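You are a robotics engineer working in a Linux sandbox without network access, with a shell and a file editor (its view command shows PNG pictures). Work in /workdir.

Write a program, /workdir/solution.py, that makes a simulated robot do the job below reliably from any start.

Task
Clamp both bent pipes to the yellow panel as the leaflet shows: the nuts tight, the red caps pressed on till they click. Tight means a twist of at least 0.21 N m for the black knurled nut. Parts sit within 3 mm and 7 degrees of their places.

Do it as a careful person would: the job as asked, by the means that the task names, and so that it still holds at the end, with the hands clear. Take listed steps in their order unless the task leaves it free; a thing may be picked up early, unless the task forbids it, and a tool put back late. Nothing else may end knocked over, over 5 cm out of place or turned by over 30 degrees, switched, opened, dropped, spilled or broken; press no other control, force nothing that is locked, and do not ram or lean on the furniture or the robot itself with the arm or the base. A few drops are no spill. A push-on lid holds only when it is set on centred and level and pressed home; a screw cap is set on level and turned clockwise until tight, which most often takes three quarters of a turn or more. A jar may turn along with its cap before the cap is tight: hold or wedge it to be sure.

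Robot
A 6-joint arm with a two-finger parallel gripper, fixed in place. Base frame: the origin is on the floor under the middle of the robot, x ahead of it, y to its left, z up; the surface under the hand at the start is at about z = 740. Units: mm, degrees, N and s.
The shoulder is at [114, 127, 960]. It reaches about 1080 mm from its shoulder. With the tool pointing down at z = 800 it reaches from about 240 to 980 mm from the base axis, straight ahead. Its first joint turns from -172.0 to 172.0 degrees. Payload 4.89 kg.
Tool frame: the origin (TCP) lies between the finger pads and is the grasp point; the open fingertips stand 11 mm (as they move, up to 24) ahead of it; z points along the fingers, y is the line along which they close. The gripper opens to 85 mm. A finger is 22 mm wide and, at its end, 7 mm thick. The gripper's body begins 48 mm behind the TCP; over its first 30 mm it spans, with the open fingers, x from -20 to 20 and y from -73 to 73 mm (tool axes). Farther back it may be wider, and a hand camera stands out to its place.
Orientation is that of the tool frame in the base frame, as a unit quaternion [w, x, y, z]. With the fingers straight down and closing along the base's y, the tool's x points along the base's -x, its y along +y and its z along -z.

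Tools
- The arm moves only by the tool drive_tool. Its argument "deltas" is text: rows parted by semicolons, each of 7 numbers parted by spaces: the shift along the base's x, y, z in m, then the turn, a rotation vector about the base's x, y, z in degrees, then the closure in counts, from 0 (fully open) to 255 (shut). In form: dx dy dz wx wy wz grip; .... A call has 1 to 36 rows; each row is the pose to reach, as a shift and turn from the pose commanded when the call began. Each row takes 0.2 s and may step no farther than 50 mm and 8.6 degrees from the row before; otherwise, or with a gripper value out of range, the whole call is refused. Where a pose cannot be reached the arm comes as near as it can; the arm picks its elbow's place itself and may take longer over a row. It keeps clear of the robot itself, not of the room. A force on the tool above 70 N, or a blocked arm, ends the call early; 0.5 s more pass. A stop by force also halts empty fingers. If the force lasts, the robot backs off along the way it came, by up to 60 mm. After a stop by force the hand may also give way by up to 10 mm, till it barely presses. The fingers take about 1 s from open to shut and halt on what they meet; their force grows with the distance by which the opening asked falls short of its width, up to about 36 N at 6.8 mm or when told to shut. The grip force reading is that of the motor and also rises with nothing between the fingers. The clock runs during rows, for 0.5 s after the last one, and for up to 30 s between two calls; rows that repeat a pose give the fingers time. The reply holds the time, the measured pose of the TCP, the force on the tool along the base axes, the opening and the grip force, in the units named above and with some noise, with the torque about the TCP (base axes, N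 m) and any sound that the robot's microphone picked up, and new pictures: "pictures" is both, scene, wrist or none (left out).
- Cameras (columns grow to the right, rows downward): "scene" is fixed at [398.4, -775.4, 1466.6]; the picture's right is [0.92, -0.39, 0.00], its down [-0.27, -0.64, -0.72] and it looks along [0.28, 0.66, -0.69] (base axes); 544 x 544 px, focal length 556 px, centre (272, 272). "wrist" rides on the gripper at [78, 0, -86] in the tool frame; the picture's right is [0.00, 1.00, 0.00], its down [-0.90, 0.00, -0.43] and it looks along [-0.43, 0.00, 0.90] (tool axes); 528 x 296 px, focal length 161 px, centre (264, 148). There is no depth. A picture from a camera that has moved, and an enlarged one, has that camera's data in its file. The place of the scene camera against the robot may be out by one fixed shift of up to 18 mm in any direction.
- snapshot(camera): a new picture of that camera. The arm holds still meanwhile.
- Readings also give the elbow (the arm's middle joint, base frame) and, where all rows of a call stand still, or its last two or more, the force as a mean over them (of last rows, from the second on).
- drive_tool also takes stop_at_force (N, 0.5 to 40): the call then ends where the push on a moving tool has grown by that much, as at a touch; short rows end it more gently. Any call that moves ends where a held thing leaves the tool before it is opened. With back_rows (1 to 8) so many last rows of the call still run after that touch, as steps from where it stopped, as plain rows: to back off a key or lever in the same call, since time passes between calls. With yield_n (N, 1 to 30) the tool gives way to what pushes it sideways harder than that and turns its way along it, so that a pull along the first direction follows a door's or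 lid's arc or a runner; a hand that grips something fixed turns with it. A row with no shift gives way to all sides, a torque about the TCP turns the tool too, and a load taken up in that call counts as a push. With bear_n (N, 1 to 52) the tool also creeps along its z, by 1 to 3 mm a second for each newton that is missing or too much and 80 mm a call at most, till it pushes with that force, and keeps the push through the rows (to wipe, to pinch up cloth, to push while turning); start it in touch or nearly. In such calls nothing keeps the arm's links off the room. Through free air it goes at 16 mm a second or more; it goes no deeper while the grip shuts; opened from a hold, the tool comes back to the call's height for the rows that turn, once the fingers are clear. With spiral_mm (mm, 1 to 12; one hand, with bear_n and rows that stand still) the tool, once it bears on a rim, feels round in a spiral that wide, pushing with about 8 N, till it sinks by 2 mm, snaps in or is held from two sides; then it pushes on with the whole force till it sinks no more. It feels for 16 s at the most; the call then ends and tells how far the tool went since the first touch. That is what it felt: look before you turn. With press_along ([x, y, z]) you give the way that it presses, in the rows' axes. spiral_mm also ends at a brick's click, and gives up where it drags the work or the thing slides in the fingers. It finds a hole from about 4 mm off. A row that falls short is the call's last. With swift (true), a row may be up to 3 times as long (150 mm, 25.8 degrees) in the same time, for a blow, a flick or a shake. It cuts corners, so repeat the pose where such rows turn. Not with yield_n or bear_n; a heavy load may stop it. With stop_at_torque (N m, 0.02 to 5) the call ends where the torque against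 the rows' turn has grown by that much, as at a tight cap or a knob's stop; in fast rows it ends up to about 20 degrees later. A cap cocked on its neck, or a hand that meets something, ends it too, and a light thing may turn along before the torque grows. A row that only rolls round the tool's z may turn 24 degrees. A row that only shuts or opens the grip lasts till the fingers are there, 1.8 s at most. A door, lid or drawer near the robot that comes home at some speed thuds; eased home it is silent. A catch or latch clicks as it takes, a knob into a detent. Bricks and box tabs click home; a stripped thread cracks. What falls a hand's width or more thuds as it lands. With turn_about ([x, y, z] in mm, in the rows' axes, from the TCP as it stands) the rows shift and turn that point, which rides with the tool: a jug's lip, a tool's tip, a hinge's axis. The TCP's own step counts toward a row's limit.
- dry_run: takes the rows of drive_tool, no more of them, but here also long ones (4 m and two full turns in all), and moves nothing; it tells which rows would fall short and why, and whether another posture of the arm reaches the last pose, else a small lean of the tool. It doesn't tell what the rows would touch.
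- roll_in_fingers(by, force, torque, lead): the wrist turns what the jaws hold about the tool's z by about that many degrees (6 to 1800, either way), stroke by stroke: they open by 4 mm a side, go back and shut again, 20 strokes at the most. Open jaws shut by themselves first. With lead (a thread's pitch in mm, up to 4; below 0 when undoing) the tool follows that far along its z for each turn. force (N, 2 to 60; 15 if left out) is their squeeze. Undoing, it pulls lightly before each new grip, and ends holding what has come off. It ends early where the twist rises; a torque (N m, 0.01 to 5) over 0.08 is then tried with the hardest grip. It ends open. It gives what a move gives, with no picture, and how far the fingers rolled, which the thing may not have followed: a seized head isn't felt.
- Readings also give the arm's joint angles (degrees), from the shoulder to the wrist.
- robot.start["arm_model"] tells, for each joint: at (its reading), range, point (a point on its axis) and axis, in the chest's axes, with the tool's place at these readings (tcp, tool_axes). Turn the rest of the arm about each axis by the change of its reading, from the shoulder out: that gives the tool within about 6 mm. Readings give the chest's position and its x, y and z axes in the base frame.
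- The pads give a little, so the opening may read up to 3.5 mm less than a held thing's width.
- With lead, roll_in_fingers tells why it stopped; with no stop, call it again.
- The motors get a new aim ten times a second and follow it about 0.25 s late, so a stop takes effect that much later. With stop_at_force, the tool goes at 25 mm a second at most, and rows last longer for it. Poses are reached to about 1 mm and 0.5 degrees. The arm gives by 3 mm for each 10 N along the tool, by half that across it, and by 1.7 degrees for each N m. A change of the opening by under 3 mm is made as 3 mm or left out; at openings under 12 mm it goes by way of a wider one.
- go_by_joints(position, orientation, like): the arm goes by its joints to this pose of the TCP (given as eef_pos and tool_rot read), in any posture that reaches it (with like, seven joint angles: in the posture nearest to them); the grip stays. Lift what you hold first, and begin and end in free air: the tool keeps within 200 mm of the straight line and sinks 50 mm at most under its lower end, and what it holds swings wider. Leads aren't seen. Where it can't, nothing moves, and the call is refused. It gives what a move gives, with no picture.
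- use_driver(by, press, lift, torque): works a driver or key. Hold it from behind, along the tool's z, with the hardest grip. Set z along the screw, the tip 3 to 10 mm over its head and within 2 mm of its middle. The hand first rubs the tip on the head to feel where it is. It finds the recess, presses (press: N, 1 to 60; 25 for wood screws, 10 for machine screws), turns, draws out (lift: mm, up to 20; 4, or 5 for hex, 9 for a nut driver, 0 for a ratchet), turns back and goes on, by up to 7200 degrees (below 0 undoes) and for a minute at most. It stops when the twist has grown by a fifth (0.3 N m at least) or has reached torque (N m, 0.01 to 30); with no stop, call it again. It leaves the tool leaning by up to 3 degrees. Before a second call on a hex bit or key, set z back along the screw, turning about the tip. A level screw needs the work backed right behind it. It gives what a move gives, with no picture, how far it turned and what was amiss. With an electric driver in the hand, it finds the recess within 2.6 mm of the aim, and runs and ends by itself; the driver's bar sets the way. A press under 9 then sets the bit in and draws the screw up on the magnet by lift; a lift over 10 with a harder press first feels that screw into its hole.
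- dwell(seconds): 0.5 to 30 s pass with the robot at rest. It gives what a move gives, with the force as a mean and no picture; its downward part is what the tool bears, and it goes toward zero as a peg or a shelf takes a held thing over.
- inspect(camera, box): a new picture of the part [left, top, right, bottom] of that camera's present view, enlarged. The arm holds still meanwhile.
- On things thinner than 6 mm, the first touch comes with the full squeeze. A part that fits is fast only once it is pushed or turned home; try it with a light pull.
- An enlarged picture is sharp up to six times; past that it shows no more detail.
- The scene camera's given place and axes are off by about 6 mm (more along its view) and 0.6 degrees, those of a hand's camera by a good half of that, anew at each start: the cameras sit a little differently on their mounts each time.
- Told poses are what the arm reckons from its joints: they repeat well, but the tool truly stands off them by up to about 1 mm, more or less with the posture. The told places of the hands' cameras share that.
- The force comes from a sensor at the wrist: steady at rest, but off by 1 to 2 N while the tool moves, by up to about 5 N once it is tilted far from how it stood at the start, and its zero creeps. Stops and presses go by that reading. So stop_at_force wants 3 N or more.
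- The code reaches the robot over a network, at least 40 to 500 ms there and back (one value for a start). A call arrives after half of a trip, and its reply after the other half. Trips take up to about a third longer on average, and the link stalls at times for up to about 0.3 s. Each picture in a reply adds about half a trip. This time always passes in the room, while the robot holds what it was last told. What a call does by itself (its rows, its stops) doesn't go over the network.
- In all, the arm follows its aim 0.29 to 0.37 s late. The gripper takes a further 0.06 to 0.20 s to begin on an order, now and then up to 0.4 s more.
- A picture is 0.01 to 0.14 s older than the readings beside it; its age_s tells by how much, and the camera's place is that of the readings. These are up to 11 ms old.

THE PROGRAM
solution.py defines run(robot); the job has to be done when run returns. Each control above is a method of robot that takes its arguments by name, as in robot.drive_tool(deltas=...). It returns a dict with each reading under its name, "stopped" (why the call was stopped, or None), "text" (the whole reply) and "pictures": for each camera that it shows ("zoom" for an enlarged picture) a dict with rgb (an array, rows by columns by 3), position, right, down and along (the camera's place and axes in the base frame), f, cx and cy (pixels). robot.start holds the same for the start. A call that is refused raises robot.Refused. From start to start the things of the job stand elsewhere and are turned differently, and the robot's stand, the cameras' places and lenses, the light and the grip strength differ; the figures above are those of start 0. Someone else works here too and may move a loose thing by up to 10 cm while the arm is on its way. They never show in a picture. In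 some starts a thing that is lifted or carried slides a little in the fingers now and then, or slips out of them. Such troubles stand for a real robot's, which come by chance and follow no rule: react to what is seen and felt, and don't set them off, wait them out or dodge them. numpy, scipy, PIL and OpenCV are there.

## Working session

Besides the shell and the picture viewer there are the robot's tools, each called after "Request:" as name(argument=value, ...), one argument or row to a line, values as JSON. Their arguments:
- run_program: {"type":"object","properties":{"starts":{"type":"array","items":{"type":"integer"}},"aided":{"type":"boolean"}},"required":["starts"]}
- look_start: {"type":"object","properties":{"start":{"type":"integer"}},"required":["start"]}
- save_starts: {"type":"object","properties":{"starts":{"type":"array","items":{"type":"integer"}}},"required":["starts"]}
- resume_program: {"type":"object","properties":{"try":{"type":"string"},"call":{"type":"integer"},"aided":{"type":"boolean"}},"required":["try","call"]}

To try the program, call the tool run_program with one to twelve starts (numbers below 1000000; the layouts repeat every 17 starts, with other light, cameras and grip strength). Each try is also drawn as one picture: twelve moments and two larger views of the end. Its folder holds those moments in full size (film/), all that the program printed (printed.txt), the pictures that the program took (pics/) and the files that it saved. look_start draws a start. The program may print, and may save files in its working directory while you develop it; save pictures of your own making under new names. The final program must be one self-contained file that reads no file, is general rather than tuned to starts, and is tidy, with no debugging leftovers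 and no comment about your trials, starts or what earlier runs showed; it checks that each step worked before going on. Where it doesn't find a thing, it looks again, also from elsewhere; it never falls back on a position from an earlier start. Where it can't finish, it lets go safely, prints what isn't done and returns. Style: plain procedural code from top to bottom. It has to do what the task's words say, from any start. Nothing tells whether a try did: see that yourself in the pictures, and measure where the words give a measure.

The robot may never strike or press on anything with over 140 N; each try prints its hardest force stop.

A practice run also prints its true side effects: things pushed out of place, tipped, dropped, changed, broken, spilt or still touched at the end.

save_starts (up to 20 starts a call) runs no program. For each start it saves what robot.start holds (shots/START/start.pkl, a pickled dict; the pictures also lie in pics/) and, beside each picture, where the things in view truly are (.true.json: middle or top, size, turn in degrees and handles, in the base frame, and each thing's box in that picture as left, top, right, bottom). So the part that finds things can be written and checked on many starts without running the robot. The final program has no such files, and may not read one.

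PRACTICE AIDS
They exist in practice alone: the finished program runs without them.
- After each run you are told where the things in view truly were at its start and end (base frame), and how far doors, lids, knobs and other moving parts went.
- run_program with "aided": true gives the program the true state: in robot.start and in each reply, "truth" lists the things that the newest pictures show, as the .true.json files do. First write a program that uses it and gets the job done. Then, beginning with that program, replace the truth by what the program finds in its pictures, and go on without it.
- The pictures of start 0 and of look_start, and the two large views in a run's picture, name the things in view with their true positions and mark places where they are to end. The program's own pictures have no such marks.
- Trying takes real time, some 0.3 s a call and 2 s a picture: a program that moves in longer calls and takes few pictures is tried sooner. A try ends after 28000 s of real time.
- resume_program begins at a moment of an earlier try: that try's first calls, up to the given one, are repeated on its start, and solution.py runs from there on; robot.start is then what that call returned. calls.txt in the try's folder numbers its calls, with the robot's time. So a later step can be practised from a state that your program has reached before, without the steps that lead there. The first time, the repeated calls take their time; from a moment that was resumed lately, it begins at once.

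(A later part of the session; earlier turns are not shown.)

```bash
cd /workdir && cat src/c_find.py src/d_plan.py
```

```text
# ---------------------------------------------------------------- outlines of the things

def block_sides(size, eye):
    """The foot and the corners of those sides of a block that face the eye."""
    length, width, height = size
    edges = [np.zeros((0, 6))]
    for outward, half in [((length / 2, 0, 0), (0, width / 2, 0)), ((0, width / 2, 0), (length / 2, 0, 0))]:
        for middle in (np.array(outward), -np.array(outward)):
            if (eye - middle) @ middle > 0.15 * np.linalg.norm(eye) * np.linalg.norm(middle):
                edges.append(line(middle - half, middle + half, 8))
                edges += [line(foot, foot + (0, 0, height), 3, 0.25) for foot in (middle - half, middle + half)]
    return np.vstack(edges)


def round_sides(radius, foot, shoulder, eye):
    """The near half of a cylinder's foot, and its two flanks."""
    facing = eye[:2] / (np.linalg.norm(eye[:2]) + 1e-9)
    if np.linalg.norm(eye[:2]) < 0.2 * eye[2]:
        return np.zeros((0, 6))
    rim = ring(radius, foot)
    flank = radius * np.array([-facing[1], facing[0]])
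    return np.vstack([rim[rim[:, :2] @ facing > 0.3 * radius]]
                     + [line((*side, foot), (*side, shoulder), 4, 0.15) for side in (flank, -flank)])


def groove_edges():
    _, width, height = HALF_SIZE
    return np.vstack([line((x, -width / 2, height), (x, width / 2, height), 6)
                      for side in (-1, 1) for x in side * (GROOVE_OFFSET + np.array([-TUBE_RADIUS, TUBE_RADIUS]))])


def lower_outline(eye):
    length, width, height = HALF_SIZE
    top = rectangle(length, width, height, 12)
    on_land = np.abs(np.abs(top[:, 0]) - GROOVE_OFFSET) > TUBE_RADIUS + 1
    return np.vstack([top[on_land], groove_edges(), ring(4.35, height, 16), block_sides(HALF_SIZE, eye)])


def upper_outline(eye):
    sides = block_sides(HALF_SIZE, eye)
    on_land = (np.abs(np.abs(sides[:, 0]) - GROOVE_OFFSET) > TUBE_RADIUS + 1)
    return np.vstack([rectangle(*HALF_SIZE, 12), ring(4.35, HALF_SIZE[2], 16), sides[on_land]])


def plate_outline(eye):
    return np.vstack([rectangle(*PLATE_SIZE, 12), ring(4.5, PLATE_SIZE[2], 24)])


def nut_outline(eye):
    return np.vstack([ring(14.7, 14.4, 32), ring(4.9, NUT_SIZE[2], 24), round_sides(15.0, 6.5, 14.0, eye)])


def cap_outline(eye):
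    top, shoulder = ring(8.75, CAP_SIZE[2]), ring(CAP_SIZE[0] / 2, 15.0)
    far = top[:, :2] @ eye[:2] < -2.6 * np.linalg.norm(eye[:2])
    return np.vstack([top[~far], shoulder[far], round_sides(CAP_SIZE[0] / 2, -0.3, 15.0, eye)])


def pipe_ends(kind):
    """The middles of a pipe's two mouths, in its own frame."""
    pipe = PIPES[kind]
    return np.array([(-pipe.length, side * pipe.half_width, END_HEIGHT) for side in (1, -1)])


def pipe_runs(kind):
    """The level part of a pipe's axis as three outlines: one leg, the bow, the other leg."""
    pipe = PIPES[kind]
    corner = ring(pipe.corner, 0.0, 48, -pipe.corner, pipe.half_width - pipe.corner)[1:12]
    leg = np.vstack([corner[5:], line((-pipe.corner, pipe.half_width, 0), (END_BEND - pipe.length, pipe.half_width, 0), 12)])
    bow = np.vstack([corner[:5], line((0, 0, 0), (0, pipe.half_width - pipe.corner, 0), 5)])
    mirror = np.array([1, -1, 1, 1, -1, 1])
    return [leg, np.vstack([bow, bow * mirror]), leg * mirror]


def tube_outline(kind, eye):
    """The edges of the band that looks like steel; the tube's lower flanks mirror what lies below."""
    axis = np.vstack(pipe_runs(kind)) + (0, 0, 1.7, 0, 0, 0)
    sideways = np.cross(axis[:, 3:], eye - axis[:, :3])
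    sideways *= 0.84 * TUBE_RADIUS / np.linalg.norm(sideways, axis=1, keepdims=True)
    return np.vstack([np.hstack([axis[:, :3] + side * sideways, axis[:, 3:]]) for side in (1, -1)])


def mouth_outline(eye):
    return np.vstack([ring(TUBE_RADIUS, 0.0), ring(5.85, 0.0)])


OUTLINES = {"lower": lower_outline, "upper": upper_outline, "plate": plate_outline,
            "nut": nut_outline, "cap": cap_outline}
FROM_ABOVE = np.array([0.0, 0.0, 1000.0])


def edge_strength(picture, edges, poses):
    """For each pose, how well edges of the picture lie along the outline (0 to 1)."""
    points = np.einsum("pij,ej->pei", poses[:, :3, :3], edges[:, :3]) + poses[:, None, :3, 3]
    pixels = project(picture, points)
    along = project(picture, points + 0.1 * np.einsum("pij,ej->pei", poses[:, :3, :3], edges[:, 3:])) - pixels
    along *= max(1.5, picture.f / 250) / (np.linalg.norm(along, axis=2, keepdims=True) + 1e-9)
    step = lambda way: np.linalg.norm(np.log((sample(picture.image, pixels + way) + 10)
                                             / (sample(picture.image, pixels - way) + 10)), axis=2)
    contrast = np.maximum(step(along[..., ::-1] * [1, -1]) - step(along), 0)
    return (contrast / (contrast + 0.2)).mean(1)


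def grid_of(*ranges):
    return np.stack(np.meshgrid(*ranges, indexing="ij"), axis=-1).reshape(-1, len(ranges)).astype(float)


def search(picture, kind, guess, shift, turns):
    """The best of the level poses round a guess, and how clear the part's top is there."""
    shifts = np.arange(-shift, shift + 0.1, 1.5)
    poses = guess @ nudges(grid_of(shifts, shifts, [0], [0], [0], [0] if kind in ROUND else turns))
    strength = edge_strength(picture, OUTLINES[kind](FROM_ABOVE), poses)
    return poses[strength.argmax()], strength.max()


def fit_standing(picture, kind, pose):
    return fit([picture], OUTLINES[kind], pose, (3, 3, 0, 0, 0, 0 if kind in ROUND else 5), (2.5, 1.5, 1, 0.7))


# ---------------------------------------------------------------- finding things on the table

def table_points(step, height):
    """A grid over the table, in the base frame."""
    xs, ys = (np.arange(low, high, step) for low, high in TABLE_EXTENT)
    points = carried(cell.panel, grid_of(xs, ys, [0])).reshape(len(xs), len(ys), 3)
    points[..., 2] = height
    return points


def tints(colours):
    """Brightness, warmth (red against blue) and greenness, all as logarithms."""
    red, green, blue = np.moveaxis(np.log(colours + 8), -1, 0)
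    return (red + green + blue) / 3, red - blue, green - (red + blue) / 2


def top_view(picture, points):
    """The picture's tints at a grid of points, and which of these it shows."""
    pixels = project(picture, points)
    shown = np.all((pixels > 2) & (pixels < np.array(picture.image.shape[1::-1]) - 2), axis=-1)
    return (*tints(sample(picture.image, pixels)), shown)


def disc(radius):
    return cv2.getStructuringElement(cv2.MORPH_ELLIPSE, (2 * radius + 1,) * 2)


def peaks(values, least, radius):
    return (values > least) & (values >= cv2.dilate(values, disc(radius)))


def on_bare_table(points):
    on_panel = np.all(np.abs(carried(inverse(cell.panel), points)[..., :2]) < np.array(PANEL_SIZE[:2]) / 2, axis=-1)
    behind, beside, _ = np.moveaxis(carried(inverse(cell.leaflet), points), -1, 0)
    return ~on_panel & ~((behind > 0) & (np.abs(beside) < LEAFLET_SIZE[0] / 2))


def part_spots(picture):
    """Places that may hold a part: dark holes, and red patches."""
    points = table_points(1.0, cell.table + 14)
    brightness, warmth, greenness, shown = top_view(picture, points)
    brightness = cv2.GaussianBlur(brightness, (0, 0), 1.0)
    darkest_round = cv2.erode(brightness, disc(8) - np.pad(disc(6), 2))
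    holes = peaks(darkest_round - brightness, 0.08, 8)
    redness = cv2.GaussianBlur(np.clip(-greenness, 0, 0.15) * (warmth > 0.15), (0, 0), 5)
    shown &= on_bare_table(points)
    return points[holes & shown], points[peaks(redness, 0.04, 9) & shown]


def distinct(things):
    """Of the sightings at one place, the clearest."""
    kept = []
    for thing in sorted(things, key=lambda thing: -thing.clarity):
        if all(apart(thing.pose, other.pose) > 18 for other in kept):
            kept.append(thing)
    return kept


def parts_in(picture):
    """The small parts that stand on the table in this picture."""
    found = []
    for spots, has_hole in zip(part_spots(picture), (True, False)):
        for spot in spots:
            guess = frame(spot[0], spot[1], cell.table)
            face = sample(picture.image, project(picture, carried(guess, ring(7.0, 14.0)[None, :, :3])))
            greenness = np.median(tints(face)[2])
            for kind in ["cap"] if not has_hole else ["upper"] if greenness > 0.1 else ["plate", "nut"]:
                pose, clarity = search(picture, kind, guess, 4.5, np.arange(0, 180, 5))
                if clarity < 0.45:
                    continue
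                pose, _ = fit_standing(picture, kind, pose)
                grooves = edge_strength(picture, groove_edges(), pose[None])[0]
                kind = "lower" if kind == "upper" and grooves > 0.3 else kind
                clarity = edge_strength(picture, OUTLINES[kind](FROM_ABOVE), pose[None])[0]
                whole = in_view(picture, carried(pose, OUTLINES[kind](FROM_ABOVE)[:, :3])).all()
                if clarity > 0.5 and whole:
                    found.append(SimpleNamespace(kind=kind, pose=pose, clarity=clarity))
    return distinct(found)


def best_match(values, shapes, turns, step):
    """Where on the table's grid all shapes (arrays of points) lie on high values; gives pose and score."""
    margin = int(260 / step)
    padded = np.pad(values, margin)
    rows, columns = values.shape
    best, top = None, -np.inf
    for turn in turns:
        means = []
        for shape in shapes:
            cells = np.round(carried(frame(yaw=turn), shape)[:, :2] / step).astype(int) + margin
            means.append(sum(padded[i:i + rows, j:j + columns] for i, j in cells) / len(cells))
        score = 0.7 * np.min(means, axis=0) + 0.3 * np.mean(means, axis=0)
        if score.max() > top:
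            i, j = np.unravel_index(score.argmax(), score.shape)
            best, top = frame(TABLE_EXTENT[0][0] + step * i, TABLE_EXTENT[1][0] + step * j, 0, turn), score.max()
    return cell.panel @ best, top


def warmth_picture(picture):
    """The picture by hue alone: bare steel stands out from the table, without its glints."""
    return SimpleNamespace(**{**vars(picture), "image": np.dstack([150 * tints(picture.image)[1]] * 3)})


def fit_tube(pictures, kind, pose, spread, reaches):
    return fit([warmth_picture(picture) for picture in pictures], lambda eye: tube_outline(kind, eye), pose, spread, reaches)


def pipes_in(pictures, kinds):
    """The pipes of these kinds that lie on the table in the pictures."""
    points = table_points(3.0, cell.table + TUBE_RADIUS + 2)
    narrow = np.zeros(points.shape[:2], np.float32)
    for picture in pictures:
        _, warmth, greenness, shown = top_view(picture, points)
        ground = cv2.morphologyEx(warmth, cv2.MORPH_OPEN, disc(4))
        steel = shown & (np.abs(greenness) < 0.12) & (ground < -0.03)
        narrow = np.maximum(narrow, steel * np.clip((warmth - ground) / (0.03 - 0.5 * ground), 0, 1))
    found = []
    for kind in kinds:
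        shapes = [run[:, :3] for run in pipe_runs(kind)]
        pose, clarity = best_match(cv2.GaussianBlur(narrow, (0, 0), 1), shapes, range(0, 360, 3), 3.0)
        if clarity > 0.7:
            pose[2, 3] = cell.table + TUBE_RADIUS
            pose, _ = fit_tube(pictures, kind, pose, (5, 5, 0, 0, 0, 3), (6, 4, 3, 2))
            found.append(SimpleNamespace(kind=kind, pose=pose, clarity=clarity))
    return found


def leaflet_in(pictures):
    """The pose of the leaflet's foot: a long white edge behind the panel, with bare table before it."""
    points = table_points(3.0, cell.table)
    pale, seen = np.zeros((2, *points.shape[:2]), np.float32)
    for picture in pictures:
        _, warmth, _, shown = top_view(picture, points)
        if shown.any():
            pale += shown * (warmth > 0.5 * np.percentile(warmth[shown], 30))
            seen += shown
    board = cv2.morphologyEx(pale / np.maximum(seen, 1), cv2.MORPH_OPEN, disc(4))
    board[:int((PANEL_SIZE[0] / 2 + 6 - TABLE_EXTENT[0][0]) / 3)] = 0
    foot = board - np.roll(board, 4, axis=0)
    half = LEAFLET_SIZE[0] / 2
    pose, _ = best_match(foot, [line((6, -half, 0), (6, half, 0), 60, 0)[:, :3]], range(-30, 31), 3.0)
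    pose[2, 3] = cell.table
    return pose


def look_down_on(x, y, back):
    """A picture of the table round this place, taken from about so far before it."""
    target = np.array([x, y, cell.table])
    eye = target + (-back, 0, 340)
    while True:
        lean = Rotation.align_vectors([target - eye], [(0.14, 0, -1)])[0].as_rotvec(degrees=True)
        pose = nudges([*eye, *lean]) @ POINTING_DOWN @ frame(*-CAMERA_IN_TOOL)
        if arm_posture(pose).spare > 20:
            break
        eye[:2] *= 0.98
    move(pose)
    return as_picture(cell.robot.inspect(camera="wrist", box=ABOVE_FINGERS)["pictures"]["zoom"], "wrist")


def survey(offset=0.0):
    """Look the whole table over and note where the loose things lie."""
    set_opening(FULL_OPENING)
    places = [(-112, 0, 48), (-112, 400, 48), (122, 400, 132), (122, 0, 132), (122, -400, 132), (-112, -400, 48)]
    pictures = [look_down_on(*carried(cell.panel, (x + offset, y + offset, 0))[:2], back) for x, y, back in places]
    cell.leaflet = leaflet_in(pictures)
    pipes = [kind for kind in PIPES if all(thing.kind != kind for thing in cell.fitted)]
    cell.loose = distinct([part for picture in pictures for part in parts_in(picture)]) + pipes_in(pictures, pipes)


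# ---------------------------------------------------------------- room for the hand

def balls(points, radius):
    return np.c_[points, np.full(len(points), radius)]


def block(length, width, heights, step=6.0):
    spread = lambda size: np.linspace(-size / 2, size / 2, int(size / step) + 2)
    return grid_of(spread(length), spread(width), heights)


def solid(kind):
    """Balls (x, y, z, radius) that cover a thing, in its own frame."""
    if kind in ROUND:
        diameter, _, height = SIZES[kind]
        foot = [(NUT_BOSS[0], 0), (diameter / 2, NUT_BOSS[1])] if kind == "nut" else [(diameter / 2, 0), (diameter / 2, height / 2)]
        rings = foot + [(diameter / 2, height), (diameter / 4, height), (diameter / 4, 0)]
        return balls(np.vstack([ring(radius, z) for radius, z in rings])[:, :3], 0.0)
    if kind in SIZES:
        length, width, height = SIZES[kind]
        return balls(block(length, width, (0, height)), 0.0)
    axis = pipe_runs(kind)
    for x, y, top in pipe_ends(kind):
        axis += [line((x + END_BEND, y, 0), (x, y, END_BEND), 5, 0), line((x, y, 12), (x, y, top - TUBE_RADIUS), 8, 0)]
    mouths = [ring(TUBE_RADIUS, top, 12, x, y) for x, y, top in pipe_ends(kind)]
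    return np.vstack([balls(np.vstack(axis)[:, :3], TUBE_RADIUS), balls(np.vstack(mouths)[:, :3], 0.0)])


def placed(pose, shape):
    return np.c_[carried(pose, shape[:, :3]), shape[:, 3]]


def fixtures():
    """The leaflet, and the channels and studs on the panel, as balls in the base frame."""
    board = cell.leaflet @ frame(pitch=-LEAFLET_SLOPE) @ frame(LEAFLET_SIZE[1] / 2)
    stud = np.vstack([balls(block(*CHANNEL_SIZE[:2], CHANNEL_SIZE[2:]), 0.0), balls(grid_of([0], [0], np.arange(STUD_TOP - 4, 0, -6)), 4.0)])
    return np.vstack([placed(board, balls(block(*LEAFLET_SIZE[::-1], [0], 10.0), 6.0))]
                     + [placed(cell.panel @ frame(x, y, 0, turn), stud) for x, y, turn in STUDS])


def obstacles(without=None):
    """Everything that stands on the table, as balls in the base frame."""
    return np.vstack([fixtures(), placed(cell.panel, balls(block(*PANEL_SIZE[:2], [0]), 0.0))]
                     + [placed(thing.pose, solid(thing.kind)) for thing in cell.loose + cell.fitted if thing is not without])


def clearance(tool, width, around):
    """The least gap between the hand and these balls; zero if hand or wrist touch the table, or the wrist a ball."""
    boxes, housings = hand_boxes(width), arm_posture(tool).housings
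    lowest = tool[2, 3] + np.minimum(boxes[:, 0] * tool[2, :3], boxes[:, 1] * tool[2, :3]).sum(1).min()
    if min(lowest - 0.5, housings[:, 2].min() - WRIST_RADIUS) < cell.table or cdist(housings, around[:, :3]).min() < WRIST_RADIUS:
        return 0.0
    near = around[np.linalg.norm(around[:, :3] - tool[:3, 3], axis=1) < 260]
    points = carried(inverse(tool), near[:, :3])[:, None]
    outside = np.maximum(boxes[:, 0] - points, points - boxes[:, 1])
    gaps = np.linalg.norm(np.maximum(outside, 0), axis=2) + np.minimum(outside.max(2), 0)
    return float(np.min(gaps - near[:, 3:], initial=100.0))


# ---------------------------------------------------------------- choosing a grip

def pinches(kind):
    """Where the fingers may take a thing: x, y, the height of the pads' middle and of the tips,
    the turn of the hand, the width held, and a cost."""
    if kind in PIPES:
        return [(x, y, 45.0, PIPE_TIPS[kind], np.sign(y) * (45 + skew) + flip, 2 * TUBE_RADIUS, abs(skew) / 3 + flip_cost)
                for x, y, _ in pipe_ends(kind) for skew in (0, -12, 12) for flip, flip_cost in ((180, 0), (0, 3))]
    length, width, height = SIZES[kind]
    across, along = TIP_HEIGHTS[kind]
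    if kind in ROUND:
        return [(0, 0, 0.6 * height, across, turn, width, 0) for turn in range(0, 360, 15)]
    return [(0, 0, 0.7 * height, tips, turn + flip, span, cost) for flip in (0, 180)
            for tips, turn, span, cost in ((across, 0, width, 0), (along, 90, length, 30 if kind == "plate" else 1))]


def grips(kind, lean):
    """The grips with the hand leaning this much about the line along which it closes."""
    found = []
    for x, y, middle, tips, turn, width, cost in pinches(kind):
        depth = (middle - tips - 11 * abs(np.sin(np.radians(lean)))) / np.cos(np.radians(lean))
        pose = frame(x, y, middle, turn, lean) @ frame(z=tip_length(width) - depth) @ POINTING_DOWN
        found.append(SimpleNamespace(pose=pose, width=width, cost=cost))
    return found


def tool_cost(tool, width, around):
    """How awkward the hand stands at this pose; infinite where it cannot stand or rise from there."""
    if not (within_reach(tool) and within_reach(hovering(tool))):
        return np.inf
    gap = clearance(tool, width, around)
    return np.inf if gap < 0.5 else 40 / gap + abs(arm_posture(tool).roll) / 45


def hovering(tool, height=HOVER_HEIGHT):
    """This tool pose, at the height at which it passes over everything."""
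    return raised(tool, cell.table + height - tool[2, 3])


def alike(kind, pose):
    """The poses in which a thing looks the same."""
    turns = [0] if kind in PIPES else range(0, 360, 15 if kind in ROUND else 180)
    return [pose @ frame(yaw=turn) for turn in turns]


def plans_for(thing, target, lean, shift=(0, 0, 0)):
    """Ways to take a thing, shifted by so much, and bring it to the target, each with its cost."""
    around = obstacles(without=thing)
    options = [(grip.cost + tool_cost(frame(*shift) @ thing.pose @ grip.pose, grip.width + FINGER_PLAY, around), grip)
               for way in {lean, -lean} for grip in grips(thing.kind, way)]
    options = sorted((option for option in options if np.isfinite(option[0])), key=lambda option: option[0])
    plans = [SimpleNamespace(thing=thing, grip=grip, goal=goal,
                             cost=cost + tool_cost(goal @ grip.pose, grip.width + RELEASE_PLAY, around))
             for cost, grip in options[:3 if thing.kind in ROUND else None] for goal in alike(thing.kind, target)]
    return [plan for plan in plans if np.isfinite(plan.cost)]


def best_plan(things, target):
    """The handiest plan for any of these things, with the least lean; None if there is none."""
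    for lean in LEANS:
        plans = [plan for thing in things for plan in plans_for(thing, target, lean)]
        if plans:
            return min(plans, key=lambda plan: plan.cost)
    return None


def slides_freely(thing, shift, around):
    """Whether a thing can slide so far without running into another or near the table's edge."""
    shape = placed(thing.pose, solid(thing.kind))[:, :3]
    end = carried(inverse(cell.panel), shape + shift)
    nearest = cKDTree(around[:, :2])
    gaps = [nearest.query((shape + share * shift)[:, :2])[0].min() for share in np.linspace(0, 1, 15)]
    return (min(gaps) > min(gaps[0] - 2, 18) and end[:, 0].min() > TABLE_EXTENT[0][0] + 15
            and np.abs(end[:, 1]).max() < TABLE_EXTENT[1][1] - 35)


def plan_drag(thing, target):
    """How to draw a thing to where it can be taken: the pose of the shut fingers on it and the shift, or None."""
    around = obstacles(without=thing)
    if thing.kind in PIPES:
        spots = np.vstack(pipe_runs(thing.kind))[::8, :3] + (0, 0, TUBE_RADIUS)
    else:
        spots = [(0, 0, SIZES[thing.kind][2])]
    touches = [frame(*spot, turn, lean) @ frame(-11 * np.sign(lean), 0, tip_length(0)) @ POINTING_DOWN
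               for spot in carried(thing.pose, spots) for turn in range(0, 360, 30) for lean in range(-56, 57, 14)]
    costs = [tool_cost(pose, 0, around) + tilt_of(pose) / 6 for pose in touches]
    touches = [touches[i] for i in np.argsort(costs)[:10] if np.isfinite(costs[i])]
    homeward = np.degrees(np.arctan2(-thing.pose[1, 3], -thing.pose[0, 3]))
    for distance, turn in grid_of((60, 100, 30), (0, 30, -30, 60, -60, 90, -90, 130, -130, 180)):
        shift = frame(yaw=homeward + turn)[:3, 0] * distance
        if slides_freely(thing, shift, around) and any(plans_for(thing, target, lean, shift) for lean in LEANS[::2]):
            for pose in touches:
                if all(np.isfinite(tool_cost(frame(*share * shift) @ pose, 0, around)) for share in (0.3, 0.6, 1)):
                    return pose, shift
    return None


def seat(kind, index=0):
    """Where a thing belongs on the panel."""
    axis = CHANNEL_FLOOR + HALF_SIZE[2]
    if kind in PIPES:
        return cell.panel @ frame(STUDS[2][0] + (GROOVE_OFFSET if kind == "outer" else -GROOVE_OFFSET), 0, axis)
    if kind == "cap":
        pipe = list(PIPES)[index // 2]
        return seat(pipe) @ frame(*pipe_ends(pipe)[index % 2] - (0, 0, CAP_DEPTH))
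    top = axis + HALF_SIZE[2] + PLATE_SHEET
    heights = {"lower": CHANNEL_FLOOR, "upper": axis, "plate": top - PLATE_SIZE[2], "nut": top}
    x, y, turn = STUDS[index]
    return cell.panel @ frame(x, y, heights[kind], turn)
```

```bash
cd /workdir && cat src/e_hand.py
```

```text
# ---------------------------------------------------------------- taking and setting down

def travel(goal, sweep=0.0):
    """Pass over the things to the goal, keeping the hand and what sweeps round it off the leaflet."""
    limit = cell.panel[0, 3] + PANEL_SIZE[0] / 2 - sweep - 2 * max(tilt_of(tool_pose()), tilt_of(goal))
    for end in (tool_pose(), goal):
        if end[0, 3] > limit + 5 and (sweep or apart(tool_pose(), goal) > 60):
            move(frame(limit - end[0, 3]) @ end, 35.0)
    move(goal, 35.0)


def rise(height=HOVER_HEIGHT):
    """Go straight up until the hand passes over everything, and on to this height."""
    if tool_pose()[2, 3] < cell.table + HOVER_HEIGHT - 2:
        move(hovering(tool_pose()), 25.0)
    if tool_pose()[2, 3] < cell.table + height - 2:
        move(pulled_in(hovering(tool_pose(), height)), 25.0)


def above_of(pose):
    """How far the tool stands above this pose."""
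    return tool_pose()[2, 3] - pose[2, 3]


def around_it(kind, pose, margin):
    """The corners of a box round a small part."""
    reach = SIZES[kind][0] / 2 + margin
    return pose[:3, 3] + grid_of((-reach, reach), (-reach, reach), (0, SIZES[kind][2]))


def look_closely(thing, grip):
    """Measure a loose thing from above, and leave the hand over it; false if it is no longer there."""
    if thing.kind in PIPES and thing.pose[2, 3] < cell.panel[2, 3]:
        pose = measure_pipe(thing.kind, thing.pose)
        if pose is None:
            return False
        thing.pose = pose
    rise()
    set_opening(FULL_OPENING)
    travel(hovering(thing.pose @ grip.pose))
    if thing.kind in PIPES:
        end = carried(thing.pose, min(pipe_ends(thing.kind), key=lambda end: np.linalg.norm(end - grip.pose[:3, 3])))
        mouth = see_mouth(end)
        return mouth is not None and np.linalg.norm(mouth - end) < 4
    picture = close_up(around_it(thing.kind, thing.pose, 10))
    pose, _ = search(picture, thing.kind, thing.pose, 7.5, np.arange(-12, 13, 3))
    pose, support = fit_standing(picture, thing.kind, pose)
    clarity = edge_strength(picture, visible_outline(picture, OUTLINES[thing.kind], pose), pose[None])[0]
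    note("look", thing.kind, clarity, support, (inverse(thing.pose) @ pose)[:2, 3], picture=(picture, OUTLINES[thing.kind], pose))  # DEV
    thing.pose = pose
    return clarity > 0.45


def see_mouth(guess, height_spread=0.0):
    """The middle of the pipe's mouth that lies near this point, or None."""
    picture = close_up(guess + grid_of((-20, 20), (-20, 20), [0]))
    shifts = np.arange(-9, 9.1, 0.75)
    poses = frame(*guess) @ nudges(grid_of(shifts, shifts, [-height_spread, 0, height_spread], [0], [0], [0]))
    best = poses[edge_strength(picture, mouth_outline(FROM_ABOVE), poses).argmax()]
    pose, support = fit([picture], mouth_outline, best, (3, 3, height_spread, 0, 0, 0), (1, 0.6, 0.4, 0.3))
    note("mouth", support, pose[:3, 3] - guess, picture=(picture, mouth_outline, pose))  # DEV
    return pose[:3, 3] if support > 0.6 else None


def views_of(point):
    """Tool poses from which the hand camera sees this point past the fingers, the steepest view first."""
    around = obstacles()
    options = []
    for yaw, back in grid_of(range(-150, 151, 30), (0, 50, 100)):
        tool = viewpoint(point[0] - back, point[1], cell.table + HOVER_HEIGHT - CAMERA_IN_TOOL[2], yaw)
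        if (within_reach(tool) and in_view(view_from(tool), point + ring(16, 0)[:, :3]).all()
                and clearance(tool, FULL_OPENING, around) > 12):
            options.append((apart(tool @ cell.camera_in_tool, frame(*point)) + abs(yaw) / 5, tool))
    return [tool for _, tool in sorted(options, key=lambda option: option[0])]


def visit_mouth(guess, height_spread=0.0):
    """Go and look for a pipe's mouth from above, from a second place if need be."""
    rise()
    set_opening(FULL_OPENING)
    for tool in views_of(guess)[:2]:
        travel(tool)
        mouth = see_mouth(guess, height_spread)
        if mouth is not None:
            return mouth
    return None


def measure_pipe(kind, guess):
    """A lying pipe's pose from its two mouths; None if they are not there."""
    on_panel = guess[2, 3] > cell.panel[2, 3]
    mouths = [visit_mouth(end, 4.0 if on_panel else 0.0) for end in carried(guess, pipe_ends(kind))]
    if any(mouth is None for mouth in mouths):
        return None
    across, middle = mouths[0] - mouths[1], np.mean(mouths, axis=0)
    if abs(np.linalg.norm(across) - 2 * PIPES[kind].half_width) > 3:
        return None
    return frame(*middle, np.degrees(np.arctan2(-across[0], across[1]))) @ frame(PIPES[kind].length, 0, -END_HEIGHT)


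def holding(grip):
    return abs(opening() - grip.width) < 3.6


def carrying_height(kind):
    return HOVER_HEIGHT + (45 if kind in PIPES else 0)


def take(plan):
    """Grip the thing where it lies; false if that did not work."""
    thing, grip = plan.thing, plan.grip
    if not look_closely(thing, grip):
        return False
    set_opening(grip.width + FINGER_PLAY)
    grasp = thing.pose @ grip.pose
    move(raised(grasp, 45), 25.0)
    if feel(grasp, 5):
        note("blocked", above_of(grasp))  # DEV
        return False
    set_opening(grip.width - 5 if thing.kind == "cap" else 0)
    note("gripped", thing.kind, grip.width, "lean", tilt_of(grasp), opening(), cell.reading["grasp_force"], cell.reading["ft_force"], grasp[:3, 3])  # DEV
    if not holding(grip):
        set_opening(grip.width + FINGER_PLAY)
        return False
    cell.loose = [other for other in cell.loose if other is not thing]
    cell.in_hand = plan
    grip.held = inverse(tool_pose()) @ thing.pose
    return True


def let_go():
    set_opening(cell.in_hand.grip.width + RELEASE_PLAY)
    cell.in_hand = None
    rise()


def carry(pose):
    """Carry the held thing over the others until it hangs above this pose; false if it is lost."""
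    kind, grip = cell.in_hand.thing.kind, cell.in_hand.grip
    rise(carrying_height(kind))
    if holding(grip):
        travel(pulled_in(hovering(pose @ inverse(grip.held), carrying_height(kind))), 220.0 if kind in PIPES else 0.0)
    return holding(grip)


def put_back():
    """Set what the fingers hold down where it was taken from; false if they hold nothing."""
    plan = cell.in_hand
    held = plan is not None and holding(plan.grip)
    note("PUT BACK", held)  # DEV
    held = held and carry(plan.thing.pose)
    if held:
        move(hovering(plan.thing.pose @ inverse(plan.grip.held)))
        feel(raised(plan.thing.pose, -8) @ inverse(plan.grip.held), 4)
        cell.loose.append(plan.thing)
    if plan:
        let_go()
    rise()
    return held


def come_down(home, width):
    """Bring the fingers, opened this wide, down to a tool pose; true if they touch something before."""
    rise()
    set_opening(width)
    travel(hovering(home))
    move(raised(home, 25), 25.0)
    return feel(home, 4)


def draw_clear(things, target):
    """Draw one of the things, none of which can be gripped where it lies, out with the fingertips."""
    for thing in things:
        drag = plan_drag(thing, target)
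        note("DRAG", thing.kind, thing.pose[:3, 3], drag and (tilt_of(drag[0]), drag[1]))  # DEV
        if drag and come_down(raised(drag[0], -6), 0):
            drive([[*(share * drag[1] - (0, 0, 2.5)), 0, 0, 0] for share in np.linspace(0, 1, 16)])
            note("dragged", cell.reading["ft_force"], cell.reading["stopped"], tool_pose()[:3, 3] - drag[0][:3, 3])  # DEV
            break
    rise()


def fetch(kind, target):
    """Get a thing of this kind into the fingers, held so that it can be brought to the target."""
    for offset in (0, 30, -30, 15, -15, 0):
        things = [thing for thing in cell.loose if thing.kind == kind]
        plan = best_plan(things, target)
        if plan is None:
            draw_clear(things, target)
        elif take(plan):
            return plan
        note("FETCH FAILED", kind, len(things), plan is not None)  # DEV
        survey(offset)
    raise Failed(f"no {NAMES[kind]} can be picked up")


def moved_outline(pose, edges):
    return np.hstack([carried(pose, edges[:, :3]), edges[:, 3:] @ pose[:3, :3].T])


def measure_in_hand(kind, grip):
    """See how a small part sits in the fingers now; false if it cannot be made out there."""
    tool = tool_pose()
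    picture = close_up(around_it(kind, tool @ grip.held, 12))
    pads = frame(z=tip_length(grip.width) - 5)
    part = inverse(pads) @ grip.held
    outline = lambda eye: moved_outline(part, OUTLINES[kind](carried(inverse(part), eye)))
    reaches = (2, 1.5, 1, 0.6, 0.4)
    found, support = fit([picture], outline, tool @ pads, (1.5, 0.5, 0.1, 0.2, 1, 0.2), reaches)
    change = inverse(tool @ pads) @ found  # DEV
    note("in hand", kind, support, change[:3, 3], turn_between(np.eye(4), change), opening(), picture=(picture, outline, found))  # DEV
    if support < 0.6:
        slides = tool @ pads @ nudges(grid_of(np.arange(-10, 11), [0], np.arange(-4, 9), [0], np.arange(-20, 21, 4), [0]))
        best = slides[edge_strength(picture, visible_outline(picture, outline, tool @ pads), slides).argmax()]
        slid, slid_support = fit([picture], outline, best, (1.5, 0.5, 1.5, 0.2, 3, 0.2), reaches)
        change = inverse(tool @ pads) @ slid  # DEV
        note("SLID", kind, slid_support, change[:3, 3], turn_between(np.eye(4), change), picture=(picture, outline, slid))  # DEV
        if slid_support > support + 0.15:
            found, support = slid, slid_support
    grip.held = inverse(tool) @ found @ part
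    return support > 0.3


def measure_pipe_in_hand(kind, grip):
    """See how far the pipe has turned in the fingers about its upright end."""
    tool = tool_pose()
    pipe = grip.held
    outline = lambda eye: moved_outline(pipe, tube_outline(kind, carried(inverse(pipe), eye)))
    picture = snapshot()
    found, support = fit([warmth_picture(picture)], outline, tool, (2, 0.5, 2, 3, 3, 3), (14, 10, 7, 5, 3, 2))
    turn = wrapped(yaw_of(found @ pipe) - yaw_of(tool @ pipe))
    note("in hand", kind, support, turn, (inverse(tool) @ found)[:3, 3], turn_between(tool, found), picture=(picture, outline, found))  # DEV
    if support > 0.4:
        grip.held = nudges([0, 0, 0, *(turn * tool[2, :3])]) @ pipe


def bring(plan, gap):
    """Hold a small part this far above its goal, as the hand camera sees it; false if it is lost."""
    grip = plan.grip
    above = raised(plan.goal, gap)
    if not carry(above):
        return False
    move(raised(above, 4) @ inverse(grip.held), 20.0)
    if not (holding(grip) and measure_in_hand(plan.thing.kind, grip)):
        return False
    move(above @ inverse(grip.held))
    return True
```

```bash
cd /workdir && cat src/f_fit.py src/g_job.py; cat dev/build.py dev/notes.py
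```

```text
# ---------------------------------------------------------------- seating things

def work_in(home, across, span, gripped=True):
    """Bear on a thing and drag it to and fro until it drops into its seat.

    The tool touches the thing, and stands at home once that is seated. The seats have sharp rims,
    on which a straight push does not centre anything. Gives the number of drags, or None if they fail."""
    shove((0, 0, -min(above_of(home), TUBE_RADIUS) - BEARING_DEPTH))
    twists = iter([0.0, 0.8, -1.6, 2.4, -3.2] + [1.6, -1.6] * 20)
    offset, step, lowest, drags = 0.0, 1.2, above_of(home), 0
    log = [above_of(home)]  # DEV
    while drags < 30 and above_of(home) > 0.6 + 0.03 * drags:
        twist = 0.0
        if above_of(home) > lowest + 0.6 or offset * np.sign(step) >= span:
            step, lowest, twist = -step, above_of(home), next(twists)
            log.append("R")  # DEV
        lowest = min(lowest, above_of(home))
        offset, drags = offset + step, drags + 1
        shove(step * across, twist)
        log.append(above_of(home))  # DEV
    seated = above_of(home) < 1.5
    if gripped and drags:
        shove(-offset * across)
    note("work in", seated, offset, " ".join(x if x == "R" else "%.1f" % x for x in log), "end %.1f" % above_of(home))  # DEV
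    shove((0, 0, BEARING_DEPTH / 2))
    return drags if seated else None


def pointing_at(spot, width):
    """The tool pose with the fingertips on either side of this spot along its y, the handier way round."""
    poses = [spot @ frame(z=tip_length(width), yaw=yaw) @ POINTING_DOWN for yaw in (0, 180)]
    return min(poses, key=lambda pose: abs(arm_posture(pose).roll))


def touch(spot, width):
    """Set the fingertips on top of something; gives the tool's pose if it were level with the spot."""
    home = pointing_at(spot, width)
    come_down(raised(home, -4), width)
    return home


def excess_height(kind, index):
    """How much too high a part on a stud stands, by touch."""
    home = touch(seat(kind, index) @ frame(z=SIZES[kind][2], yaw=90), 16 if kind == "nut" else 38)
    return above_of(home)


def slip_over(plan, entry):
    """Lower the held part over the stud or tube that it meets so far above its goal.

    Gives the tool's pose with the part as low as the fingers can take it, or None if it finds no way in."""
    home = plan.goal @ inverse(plan.grip.held)
    short = 6.0 if plan.thing.kind == "plate" and plan.grip.width > PLATE_SIZE[1] else 0.0
    for force in (5, 6, 8):
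        feel(raised(home, short or -3), force)
        note("down", plan.thing.kind, tool_pose()[:3, 3] - home[:3, 3], "entry", entry, cell.reading["ft_force"])  # DEV
        if not 9 < above_of(home) < entry - 2.5:
            break
    if above_of(home) > entry - 2.5:
        drive([np.zeros(6)] * 2, bear_n=8, spiral_mm=4, press_along=[0, 0, -1])
        note("spiral", tool_pose()[:3, 3] - home[:3, 3], cell.reading["ft_force"], cell.reading["stopped"])  # DEV
        shove((0, 0, 1))
        if above_of(home) > entry - 2.5:
            return None
        home[:2, 3] = tool_pose()[:2, 3]
    return raised(home, short) if holding(plan.grip) else None


def catching_way(kind, index):
    """The level direction in which a part may catch on the rims of its seat."""
    return seat(kind, index)[:3, 0 if kind == "upper" else 1]


def reseat(kind, index):
    """Square a clamp half, with its plate if it has one, and work it down again."""
    half = "upper" if kind == "plate" else kind
    length = HALF_SIZE[0]
    grasp = pointing_at(seat(half, index) @ frame(z=7, yaw=90), length)
    come_down(grasp, length + 20)
    set_opening(0)
    set_opening(length + 20)
    excess = excess_height(kind, index)
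    note("RESEAT", kind, index, excess)  # DEV
    if excess > SEATED:
        come_down(grasp, length + FINGER_PLAY)
        set_opening(0)
        work_in(raised(tool_pose(), -excess), catching_way(half, index), 4.5)
        set_opening(length + RELEASE_PLAY)


def make_sure_of(kind, index):
    """Feel that a clamp half or plate is down on its seat, and seat it again if it is not."""
    for allowed in (SEATED, SEATED, 1.5 * SEATED, 2 * SEATED, 2 * SEATED):
        excess = excess_height(kind, index)
        note("excess", kind, index, excess)  # DEV
        if excess < -3:
            break
        if excess < allowed:
            return
        reseat(kind, index)
    raise Failed(f"the {NAMES[kind]} is not down on its seat")


# ---------------------------------------------------------------- the steps of the leaflet

def set_on(kind, goal, tip):
    """Fetch a part and lower it over the stud or tube whose tip is at this height; it is still held then."""
    gap = tip - goal[2, 3]
    entry = gap - (PLATE_SIZE[2] - PLATE_SHEET if kind == "plate" else 0)
    for _ in range(4):
        plan = fetch(kind, goal)
        home = slip_over(plan, entry) if bring(plan, gap + 6) else None
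        if home is not None:
            cell.fitted.append(SimpleNamespace(kind=kind, pose=goal))
            return home
        if not put_back():
            survey()
    raise Failed(f"a {NAMES[kind]} does not go on")


def fit_clamp_part(kind, index):
    if kind == "plate":
        make_sure_of("upper", index)
    home = set_on(kind, seat(kind, index), cell.panel[2, 3] + STUD_TOP)
    if kind != "plate" or above_of(home) > 1.2:
        work_in(home, catching_way(kind, index), 4.5)
    let_go()
    make_sure_of(kind, index)


def lay_pipe(plan):
    """Lay the held pipe onto the lower halves, or only shift it there; false if it does not get there."""
    grip = plan.grip
    if apart(plan.thing.pose, plan.goal) < 15:
        move(raised(plan.goal, plan.thing.pose[2, 3] - plan.goal[2, 3] + 1) @ inverse(grip.held), 3.0)
    elif carry(plan.goal):
        move(raised(plan.goal, 55) @ inverse(grip.held), 20.0)
        measure_pipe_in_hand(plan.thing.kind, grip)
        move(raised(plan.goal, 48) @ inverse(grip.held))
    home = plan.goal @ inverse(grip.held)
    if holding(grip):
        feel(raised(home, -4), 4)
    note("pipe down", tool_pose()[:3, 3] - home[:3, 3], cell.reading["ft_force"], opening())  # DEV
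    if not holding(grip) or above_of(home) > 12:
        return False
    let_go()
    return True


def bed_pipe(kind):
    """Work the pipe into its three grooves with the fingertips, until it lies deep in all of them."""
    deep = 0
    for index in (2, 0, 1) * 3:
        outward = GROOVE_OFFSET * (1 if kind == "outer" else -1) * (-1 if STUDS[index][1] < 0 else 1)
        crown = seat("upper", index) @ frame(outward, 0, TUBE_RADIUS)
        drags = work_in(touch(crown, 20), crown[:3, 0], 10, gripped=False)
        deep = 0 if drags is None else 1 if drags else deep + 1
        if deep == 3:
            break
    rise()
    return deep > 0


def fit_pipe(kind, _):
    goal = seat(kind)
    for allowed in (2.3, 2.6, 3.0, 3.0, 3.5, 4.0, 4.0):
        plan = fetch(kind, goal)
        lying = measure_pipe(kind, goal) if lay_pipe(plan) else None
        if lying is None:
            if not put_back():
                survey()
            continue
        marks = np.vstack([pipe_ends(kind), (0, 0, 0)])
        misses = (carried(lying, marks) - carried(goal, marks))[:, :2]
        note("pipe lies", kind, misses.ravel(), lying[2, 3] - goal[2, 3], yaw_of(lying) - yaw_of(goal))  # DEV
        if max(np.abs(misses[:2]).max(), abs(misses[2, 1]) / 1.3) < allowed:
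            if bed_pipe(kind):
                cell.fitted.append(SimpleNamespace(kind=kind, pose=goal))
                return
            lying = measure_pipe(kind, goal)
        if lying is not None:
            cell.loose.append(SimpleNamespace(kind=kind, pose=lying))
    raise Failed(f"the {NAMES[kind]} does not go into its grooves")


def twist_on():
    """Grip the nut hard and turn it on bit by bit; gives the greatest twist that it stood, in N m."""
    slack = cell.reading["ft_torque"][2]
    set_opening(0)
    twists = [0.0]
    while len(twists) < 25 and max(twists) < TWIST_WANTED:
        drive([[0, 0, 0, 0, 0, -1.5]])
        twists.append(cell.reading["ft_torque"][2] - slack)
    note("twist", max(twists), slack, np.array(twists), cell.reading["grasp_force"])  # DEV
    set_opening(NUT_SIZE[0] + FINGER_PLAY)
    return max(twists)


def roll(grasp, degrees, torque):
    """Screw the nut on or off with the fingers at this pose; true if the twist rose to the torque."""
    move(grasp)
    cell.reading = cell.robot.roll_in_fingers(by=degrees, force=20, torque=torque, lead=np.sign(degrees) * THREAD_PITCH)
    stopped = cell.reading["stopped"]
    note("rolled", cell.reading.get("fingers rolled"), stopped, cell.reading.get("heard"), tool_pose()[:3, 3] - grasp[:3, 3])  # DEV
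    set_opening(NUT_SIZE[0] + FINGER_PLAY)
    return bool(stopped)


def tighten(index):
    """Screw the nut down until it is both tight and low on its plate."""
    grasp = pointing_at(seat("nut", index) @ frame(z=7), NUT_SIZE[0])
    stopped = False
    for _ in range(6):
        height = excess_height("nut", index)
        note("nut height", index, height)  # DEV
        come_down(grasp, NUT_SIZE[0] + FINGER_PLAY)
        if height < 2 and twist_on() >= TWIST_NEEDED:
            return
        if height >= 2 and stopped:
            roll(grasp, -540, 1.0)
            reseat("plate", index)
            stopped = False
        else:
            stopped = any(roll(grasp, 1080, 0.2) for _ in range(3))
    raise Failed("a nut does not come tight")


def fit_nut(kind, index):
    make_sure_of("plate", index)
    set_on(kind, seat(kind, index), cell.panel[2, 3] + STUD_TOP)
    let_go()
    tighten(index)


def check_nut(_, index):
    tighten(index)


def fit_cap(kind, index):
    goal = seat(kind, index)
    mouth = visit_mouth(goal[:3, 3] + (0, 0, CAP_DEPTH), 2.0)
    if mouth is None:
        raise Failed("a pipe's end is not where it belongs")
    goal[:2, 3] = mouth[:2]
    cell.snaps = 0
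    set_on(kind, goal, goal[2, 3] + CAP_DEPTH)
    let_go()
    home = touch(goal @ frame(z=CAP_SIZE[2]), 0)
    note("cap touched", above_of(home), cell.snaps)  # DEV
    while not cell.snaps and cell.reading["ft_force"][2] < CAP_FORCE and above_of(home) > -3:
        shove((0, 0, -1.5))
    note("cap pressed", above_of(home), cell.snaps, cell.reading["ft_force"])  # DEV
    shove((0, 0, -1.5))
    rise()
    if not cell.snaps:
        raise Failed("a cap does not click")


def withdraw():
    """Set down whatever is still held, and take the open hand clear of the work."""
    try:
        put_back()
        set_opening(FULL_OPENING)
        travel(viewpoint(*cell.panel[:2, 3] - (60, 0), cell.table + 350))
    except (Failed, cell.robot.Refused) as trouble:
        print(f"The hand could not be taken right away: {trouble}.")
        set_opening(FULL_OPENING)


def run(robot):
    begin(robot)
    studs = (2, 0, 1)
    steps = ([(fit_clamp_part, "lower", index) for index in studs]
             + [(fit_pipe, kind, 0) for kind in ("outer", "inner")]
             + [(fit_clamp_part, kind, index) for kind in ("upper", "plate") for index in studs]
             + [(fit_nut, "nut", index) for index in studs]
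             + [(check_nut, "nut", index) for index in studs[:2]]
             + [(fit_cap, "cap", index) for index in range(4)])
    try:
        calibrate()
        survey()
        note("found", sorted(thing.kind for thing in cell.loose), cell.panel[:3, 3], yaw_of(cell.panel))  # DEV
        while steps:
            step, kind, index = steps[0]
            checkpoint(len(steps), kind, index)  # DEV
            step(kind, index)
            steps.pop(0)
        print("Both pipes are clamped, the nuts are tight and the caps have clicked.")
    except (Failed, robot.Refused) as trouble:
        print(f"Stopped: {trouble}.")
        left = Counter(NAMES[kind] for step, kind, _ in steps if step is not check_nut)
        print("Not done: " + ", ".join(f"{count} x {name}" for name, count in left.items()) + ".")
    withdraw()
# build.py            -> dev/sol.py only
# build.py dev        -> solution.py with notes
# build.py final      -> solution.py without
# build.py RUN LEFT   -> solution.py that resumes RUN at the step with LEFT steps left
import glob,sys,re
s=''.join(open(f).read() for f in sorted(glob.glob('/workdir/src/[a-z]_*.py')))
dev=s+open('/workdir/dev/notes.py').read()
open('/workdir/dev/sol.py','w').write(dev)
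a=sys.argv[1:]
if a==['dev']: open('/workdir/solution.py','w').write(dev)
elif a==['final']: open('/workdir/solution.py','w').write(''.join(l for l in s.splitlines(True) if not l.rstrip().endswith('# DEV')))
elif a:
    d=glob.glob('/workdir/runs/'+a[0]+'*')[0]; left=int(a[1]); stop=int(a[2]) if len(a)>2 else 0
    dev=dev.replace('    begin(robot)\n    studs','    restore(robot,"%s/s%02d.state")\n    studs'%(d,left)).replace('        calibrate()\n        survey()\n','        steps=steps[-%d:len(steps)-%d]\n'%(left,stop)).replace('checkpoint(len(steps),','checkpoint(len(steps)+%d,'%stop)
    open('/workdir/solution.py','w').write(dev)
    t=re.search(r'== STEP %d .* t=([\d.]+)'%left,open(d+'/printed.txt').read()).group(1)
    print(d.split('/')[-1],[l for l in open(d+'/calls.txt') if ' %s s'%t in l])


import pickle
np.set_printoptions(precision=2,suppress=True,linewidth=200)
_count=[0]
def note(*a,picture=None):
    tag=''
    if picture is not None:
        p,outline,pose=picture; _count[0]+=1; tag='[n%03d]'%_count[0]
        raw=np.clip(p.image+.5,0,255).astype(np.uint8); im=raw.copy()
        if outline is not None:
            E=visible_outline(p,outline,pose)
            for u,v in project(p,carried(pose,E[:,:3])): cv2.circle(im,(int((u-.5)*16),int((v-.5)*16)),13,(255,0,255),-1,cv2.LINE_AA,4)
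        cv2.imwrite('n%03d_%s.jpg'%(_count[0],'_'.join(str(x) for x in a[:2] if isinstance(x,str)).replace(' ','')),im[...,::-1])
        q=SimpleNamespace(**vars(p)); q.image=raw
        pickle.dump(dict(p=q,pose=pose,mounts=cell.mounts,args=a),open('n%03d.pkl'%_count[0],'wb'))
    print('%6.1f'%cell.reading['t'],*['%.2f'%x if isinstance(x,(float,np.floating)) else str(x) for x in a],tag,flush=True)
def checkpoint(left,kind,index):
    d={k:v for k,v in vars(cell).items() if k not in('robot',)}
    pickle.dump(d,open('s%02d.state'%left,'wb')); print('== STEP',left,kind,index,'t=%.1f'%cell.reading['t'],flush=True)
def restore(robot,path):
    vars(cell).update(pickle.load(open(path,'rb'))); cell.robot=robot; cell.reading=robot.dwell(seconds=.5)
```

```bash
cd /workdir && python3 dev/build.py && cat dev/off.py dev/t11.py dev/t12.py && ls dev runs | head -120
```

```text
import sys,json,glob,pickle; sys.path.insert(0,'/workdir/dev')
import sol
from sol import *
from mont import mont
np.set_printoptions(precision=2,suppress=True,linewidth=200)
MOUNT0=np.eye(4); MOUNT0[:3,:3]=Rotation.from_euler('xyz',[-25.47,0,90],degrees=True).as_matrix(); MOUNT0[:3,3]=[77.5,-.1,-86.6]
cell.mounts={'wrist':np.eye(4),'scene':np.eye(4)}
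cell.reading=dict(tool_rot=[0,0,1,0],eef_pos=[0,0,2000],grip_width=85)
def loadpic(f,camera='wrist',width=85):
    d=json.load(open(f[:-4]+'.json')); d['rgb']=cv2.imread(f)[...,::-1]
    p=as_picture(d,camera); p.opening=width
    if camera=='wrist': p.tool=p.told@inverse(MOUNT0)
    return p
def overlay(p,items=(),pts=None):
    im=np.clip(p.image,0,255).astype(np.uint8).copy()
    for outline,pose in items:
        E=visible_outline(p,outline,pose)
        for u,v in project(p,carried(pose,E[:,:3])): cv2.circle(im,(int((u-.5)*16),int((v-.5)*16)),13,(255,0,255),-1,cv2.LINE_AA,4)
    if pts is not None:
        for u,v in project(p,pts): cv2.circle(im,(int((u-.5)*16),int((v-.5)*16)),24,(0,255,255),-1,cv2.LINE_AA,4)
    return im
def loadsv(f):
    d=pickle.load(open(f,'rb'))
    for p in d['pics']: p.image=p.image.astype(np.float32)
    cell.panel,cell.table,cell.mounts=d['panel'],d['table'],d['mounts']
    return d['pics']
from off import *
import time,collections,copy
rng=np.random.default_rng(int(sys.argv[1])); R=collections.defaultdict(lambda:[0,0,0]); bad=[]
for s in range(17,34):
    d=pickle.load(open(f'sv/{s}.found','rb')); vars(cell).update(d); cell.fitted=[]
    cell.start=pickle.load(open(f'../shots/{s%17}/start.pkl','rb'))
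    for kind,n in [('lower',3),('outer',1),('inner',1),('upper',3),('plate',3),('nut',3),('cap',4)]:
        for i in range(n):
            idx=(2,0,1)[i] if n==3 else i; target=seat(kind,idx)
            pl=best_plan([x for x in cell.loose if x.kind==kind],target); th=pl.thing; keep=th.pose.copy()
            ar=obstacles(th); tree=cKDTree(ar[:,:2])
            for k in range(3 if kind in PIPES else 1):
              for _ in range(100):
                a=rng.uniform(0,360); r=rng.uniform(40,100); th.pose=frame(*frame(yaw=a)[:3,0]*r)@keep@frame(yaw=rng.uniform(-20,20))
                sh=placed(th.pose,solid(kind)); dd,j=tree.query(sh[:,:2]); e=carried(inverse(cell.panel),sh[:,:3])
                if (dd-sh[:,3]-ar[j,3]).min()>4.5 and e[:,0].min()>-250 and abs(e[:,1]).max()<595: break
              else: continue
              R[kind][0]+=1
              if not best_plan([th],target):
                R[kind][1]+=1; t=time.time(); dr=plan_drag(th,target)
                if dr is None: R[kind][2]+=1
                print(s,kind,idx,th.pose[:2,3],carried(inverse(cell.panel),th.pose[:3,3])[:2],None if dr is None else (round(tilt_of(dr[0])),dr[1]),'%.1f'%(time.time()-t),flush=True)
            th.pose=keep
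            cell.loose=[x for x in cell.loose if x is not th]; th.pose=pl.goal; cell.fitted.append(th)
print(dict(R))
from off import *
import time,collections
rng=np.random.default_rng(1); N=0; none=0; far=[]
for s in range(17,34):
    st=pickle.load(open(f'../shots/{s%17}/start.pkl','rb'))
    begin(SimpleNamespace(start=st))
    d=pickle.load(open(f'sv/{s}.found','rb')); vars(cell).update(d); cell.fitted=[]
    for th in [x for x in cell.loose if x.kind in PIPES]:
        keep=th.pose.copy(); ar=obstacles(th); tree=cKDTree(ar[:,:2])
        for k in range(4):
            if k:
              for _ in range(100):
                a=rng.uniform(0,360); r=rng.uniform(40,100); th.pose=frame(*frame(yaw=a)[:3,0]*r)@keep@frame(yaw=rng.uniform(-20,20))
                sh=placed(th.pose,solid(th.kind)); dd,j=tree.query(sh[:,:2]); e=carried(inverse(cell.panel),sh[:,:3])
                if (dd-sh[:,3]-ar[j,3]).min()>4.5 and e[:,0].min()>-250 and abs(e[:,1]).max()<595: break
              else: continue
            for m in carried(th.pose,pipe_ends(th.kind)):
                t=time.time(); v=views_of(m); N+=1
                if not v: none+=1; print('NONE',s,k,th.kind,m)
                else:
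                    o=apart(v[0]@cell.camera_in_tool,frame(*m))
                    if o>3 or abs(yaw_of(v[0]))>1: print(s,k,th.kind,m,len(v),'off %.0f yaw %.0f'%(o,yaw_of(v[0])),'%.2f s'%(time.time()-t))
        th.pose=keep
print(N,none)
dev:
__pycache__
a1.py
a10.py
a2.py
a3.py
a4.py
a5.py
a6.py
a7.py
a8.py
a9.py
build.py
dbg.py
e1.pkl
e2.pkl
fit.py
h.pkl
h2.pkl
head.py
mont.py
mv.py
notes.py
nv.py
off.py
p1.pkl
pm.py
sol.py
sv
t1.py
t10.py
t11.py
t12.py
t13.py
t2.py
t3.py
t4.py
t5.py
t6.py
t7.py
t8.py
t9.py
top.py
v1.py
v2.py
v3.py

runs:
001_start0
003_start0
004_start0
005_start0
006_start0
006_start2
006_start6
007_start0
007_start1
007_start2
007_start3
007_start4
007_start5
007_start6
007_start7
007_start8
008_start10
008_start11
008_start12
008_start13
008_start14
008_start15
008_start16
008_start9
009_start0
010_start0
011_start17
011_start18
011_start19
011_start20
011_start21
011_start22
011_start23
011_start24
011_start25
012_start26
012_start27
012_start28
012_start29
012_start30
012_start31
012_start32
012_start33
013_start0
014_start0
015_start0
016_start0
017_start0
018_start0
019_start0
020_start0
021_start0
022_start0
023_start0
024_start0
025_start0
026_start0
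027_start0
028_start0
029_start0
030_start0
031_start0
032_start0
033_start0
034_start0
035_start0
036_start0
037_start0
038_start0
039_start35
039_start36
039_start37
```

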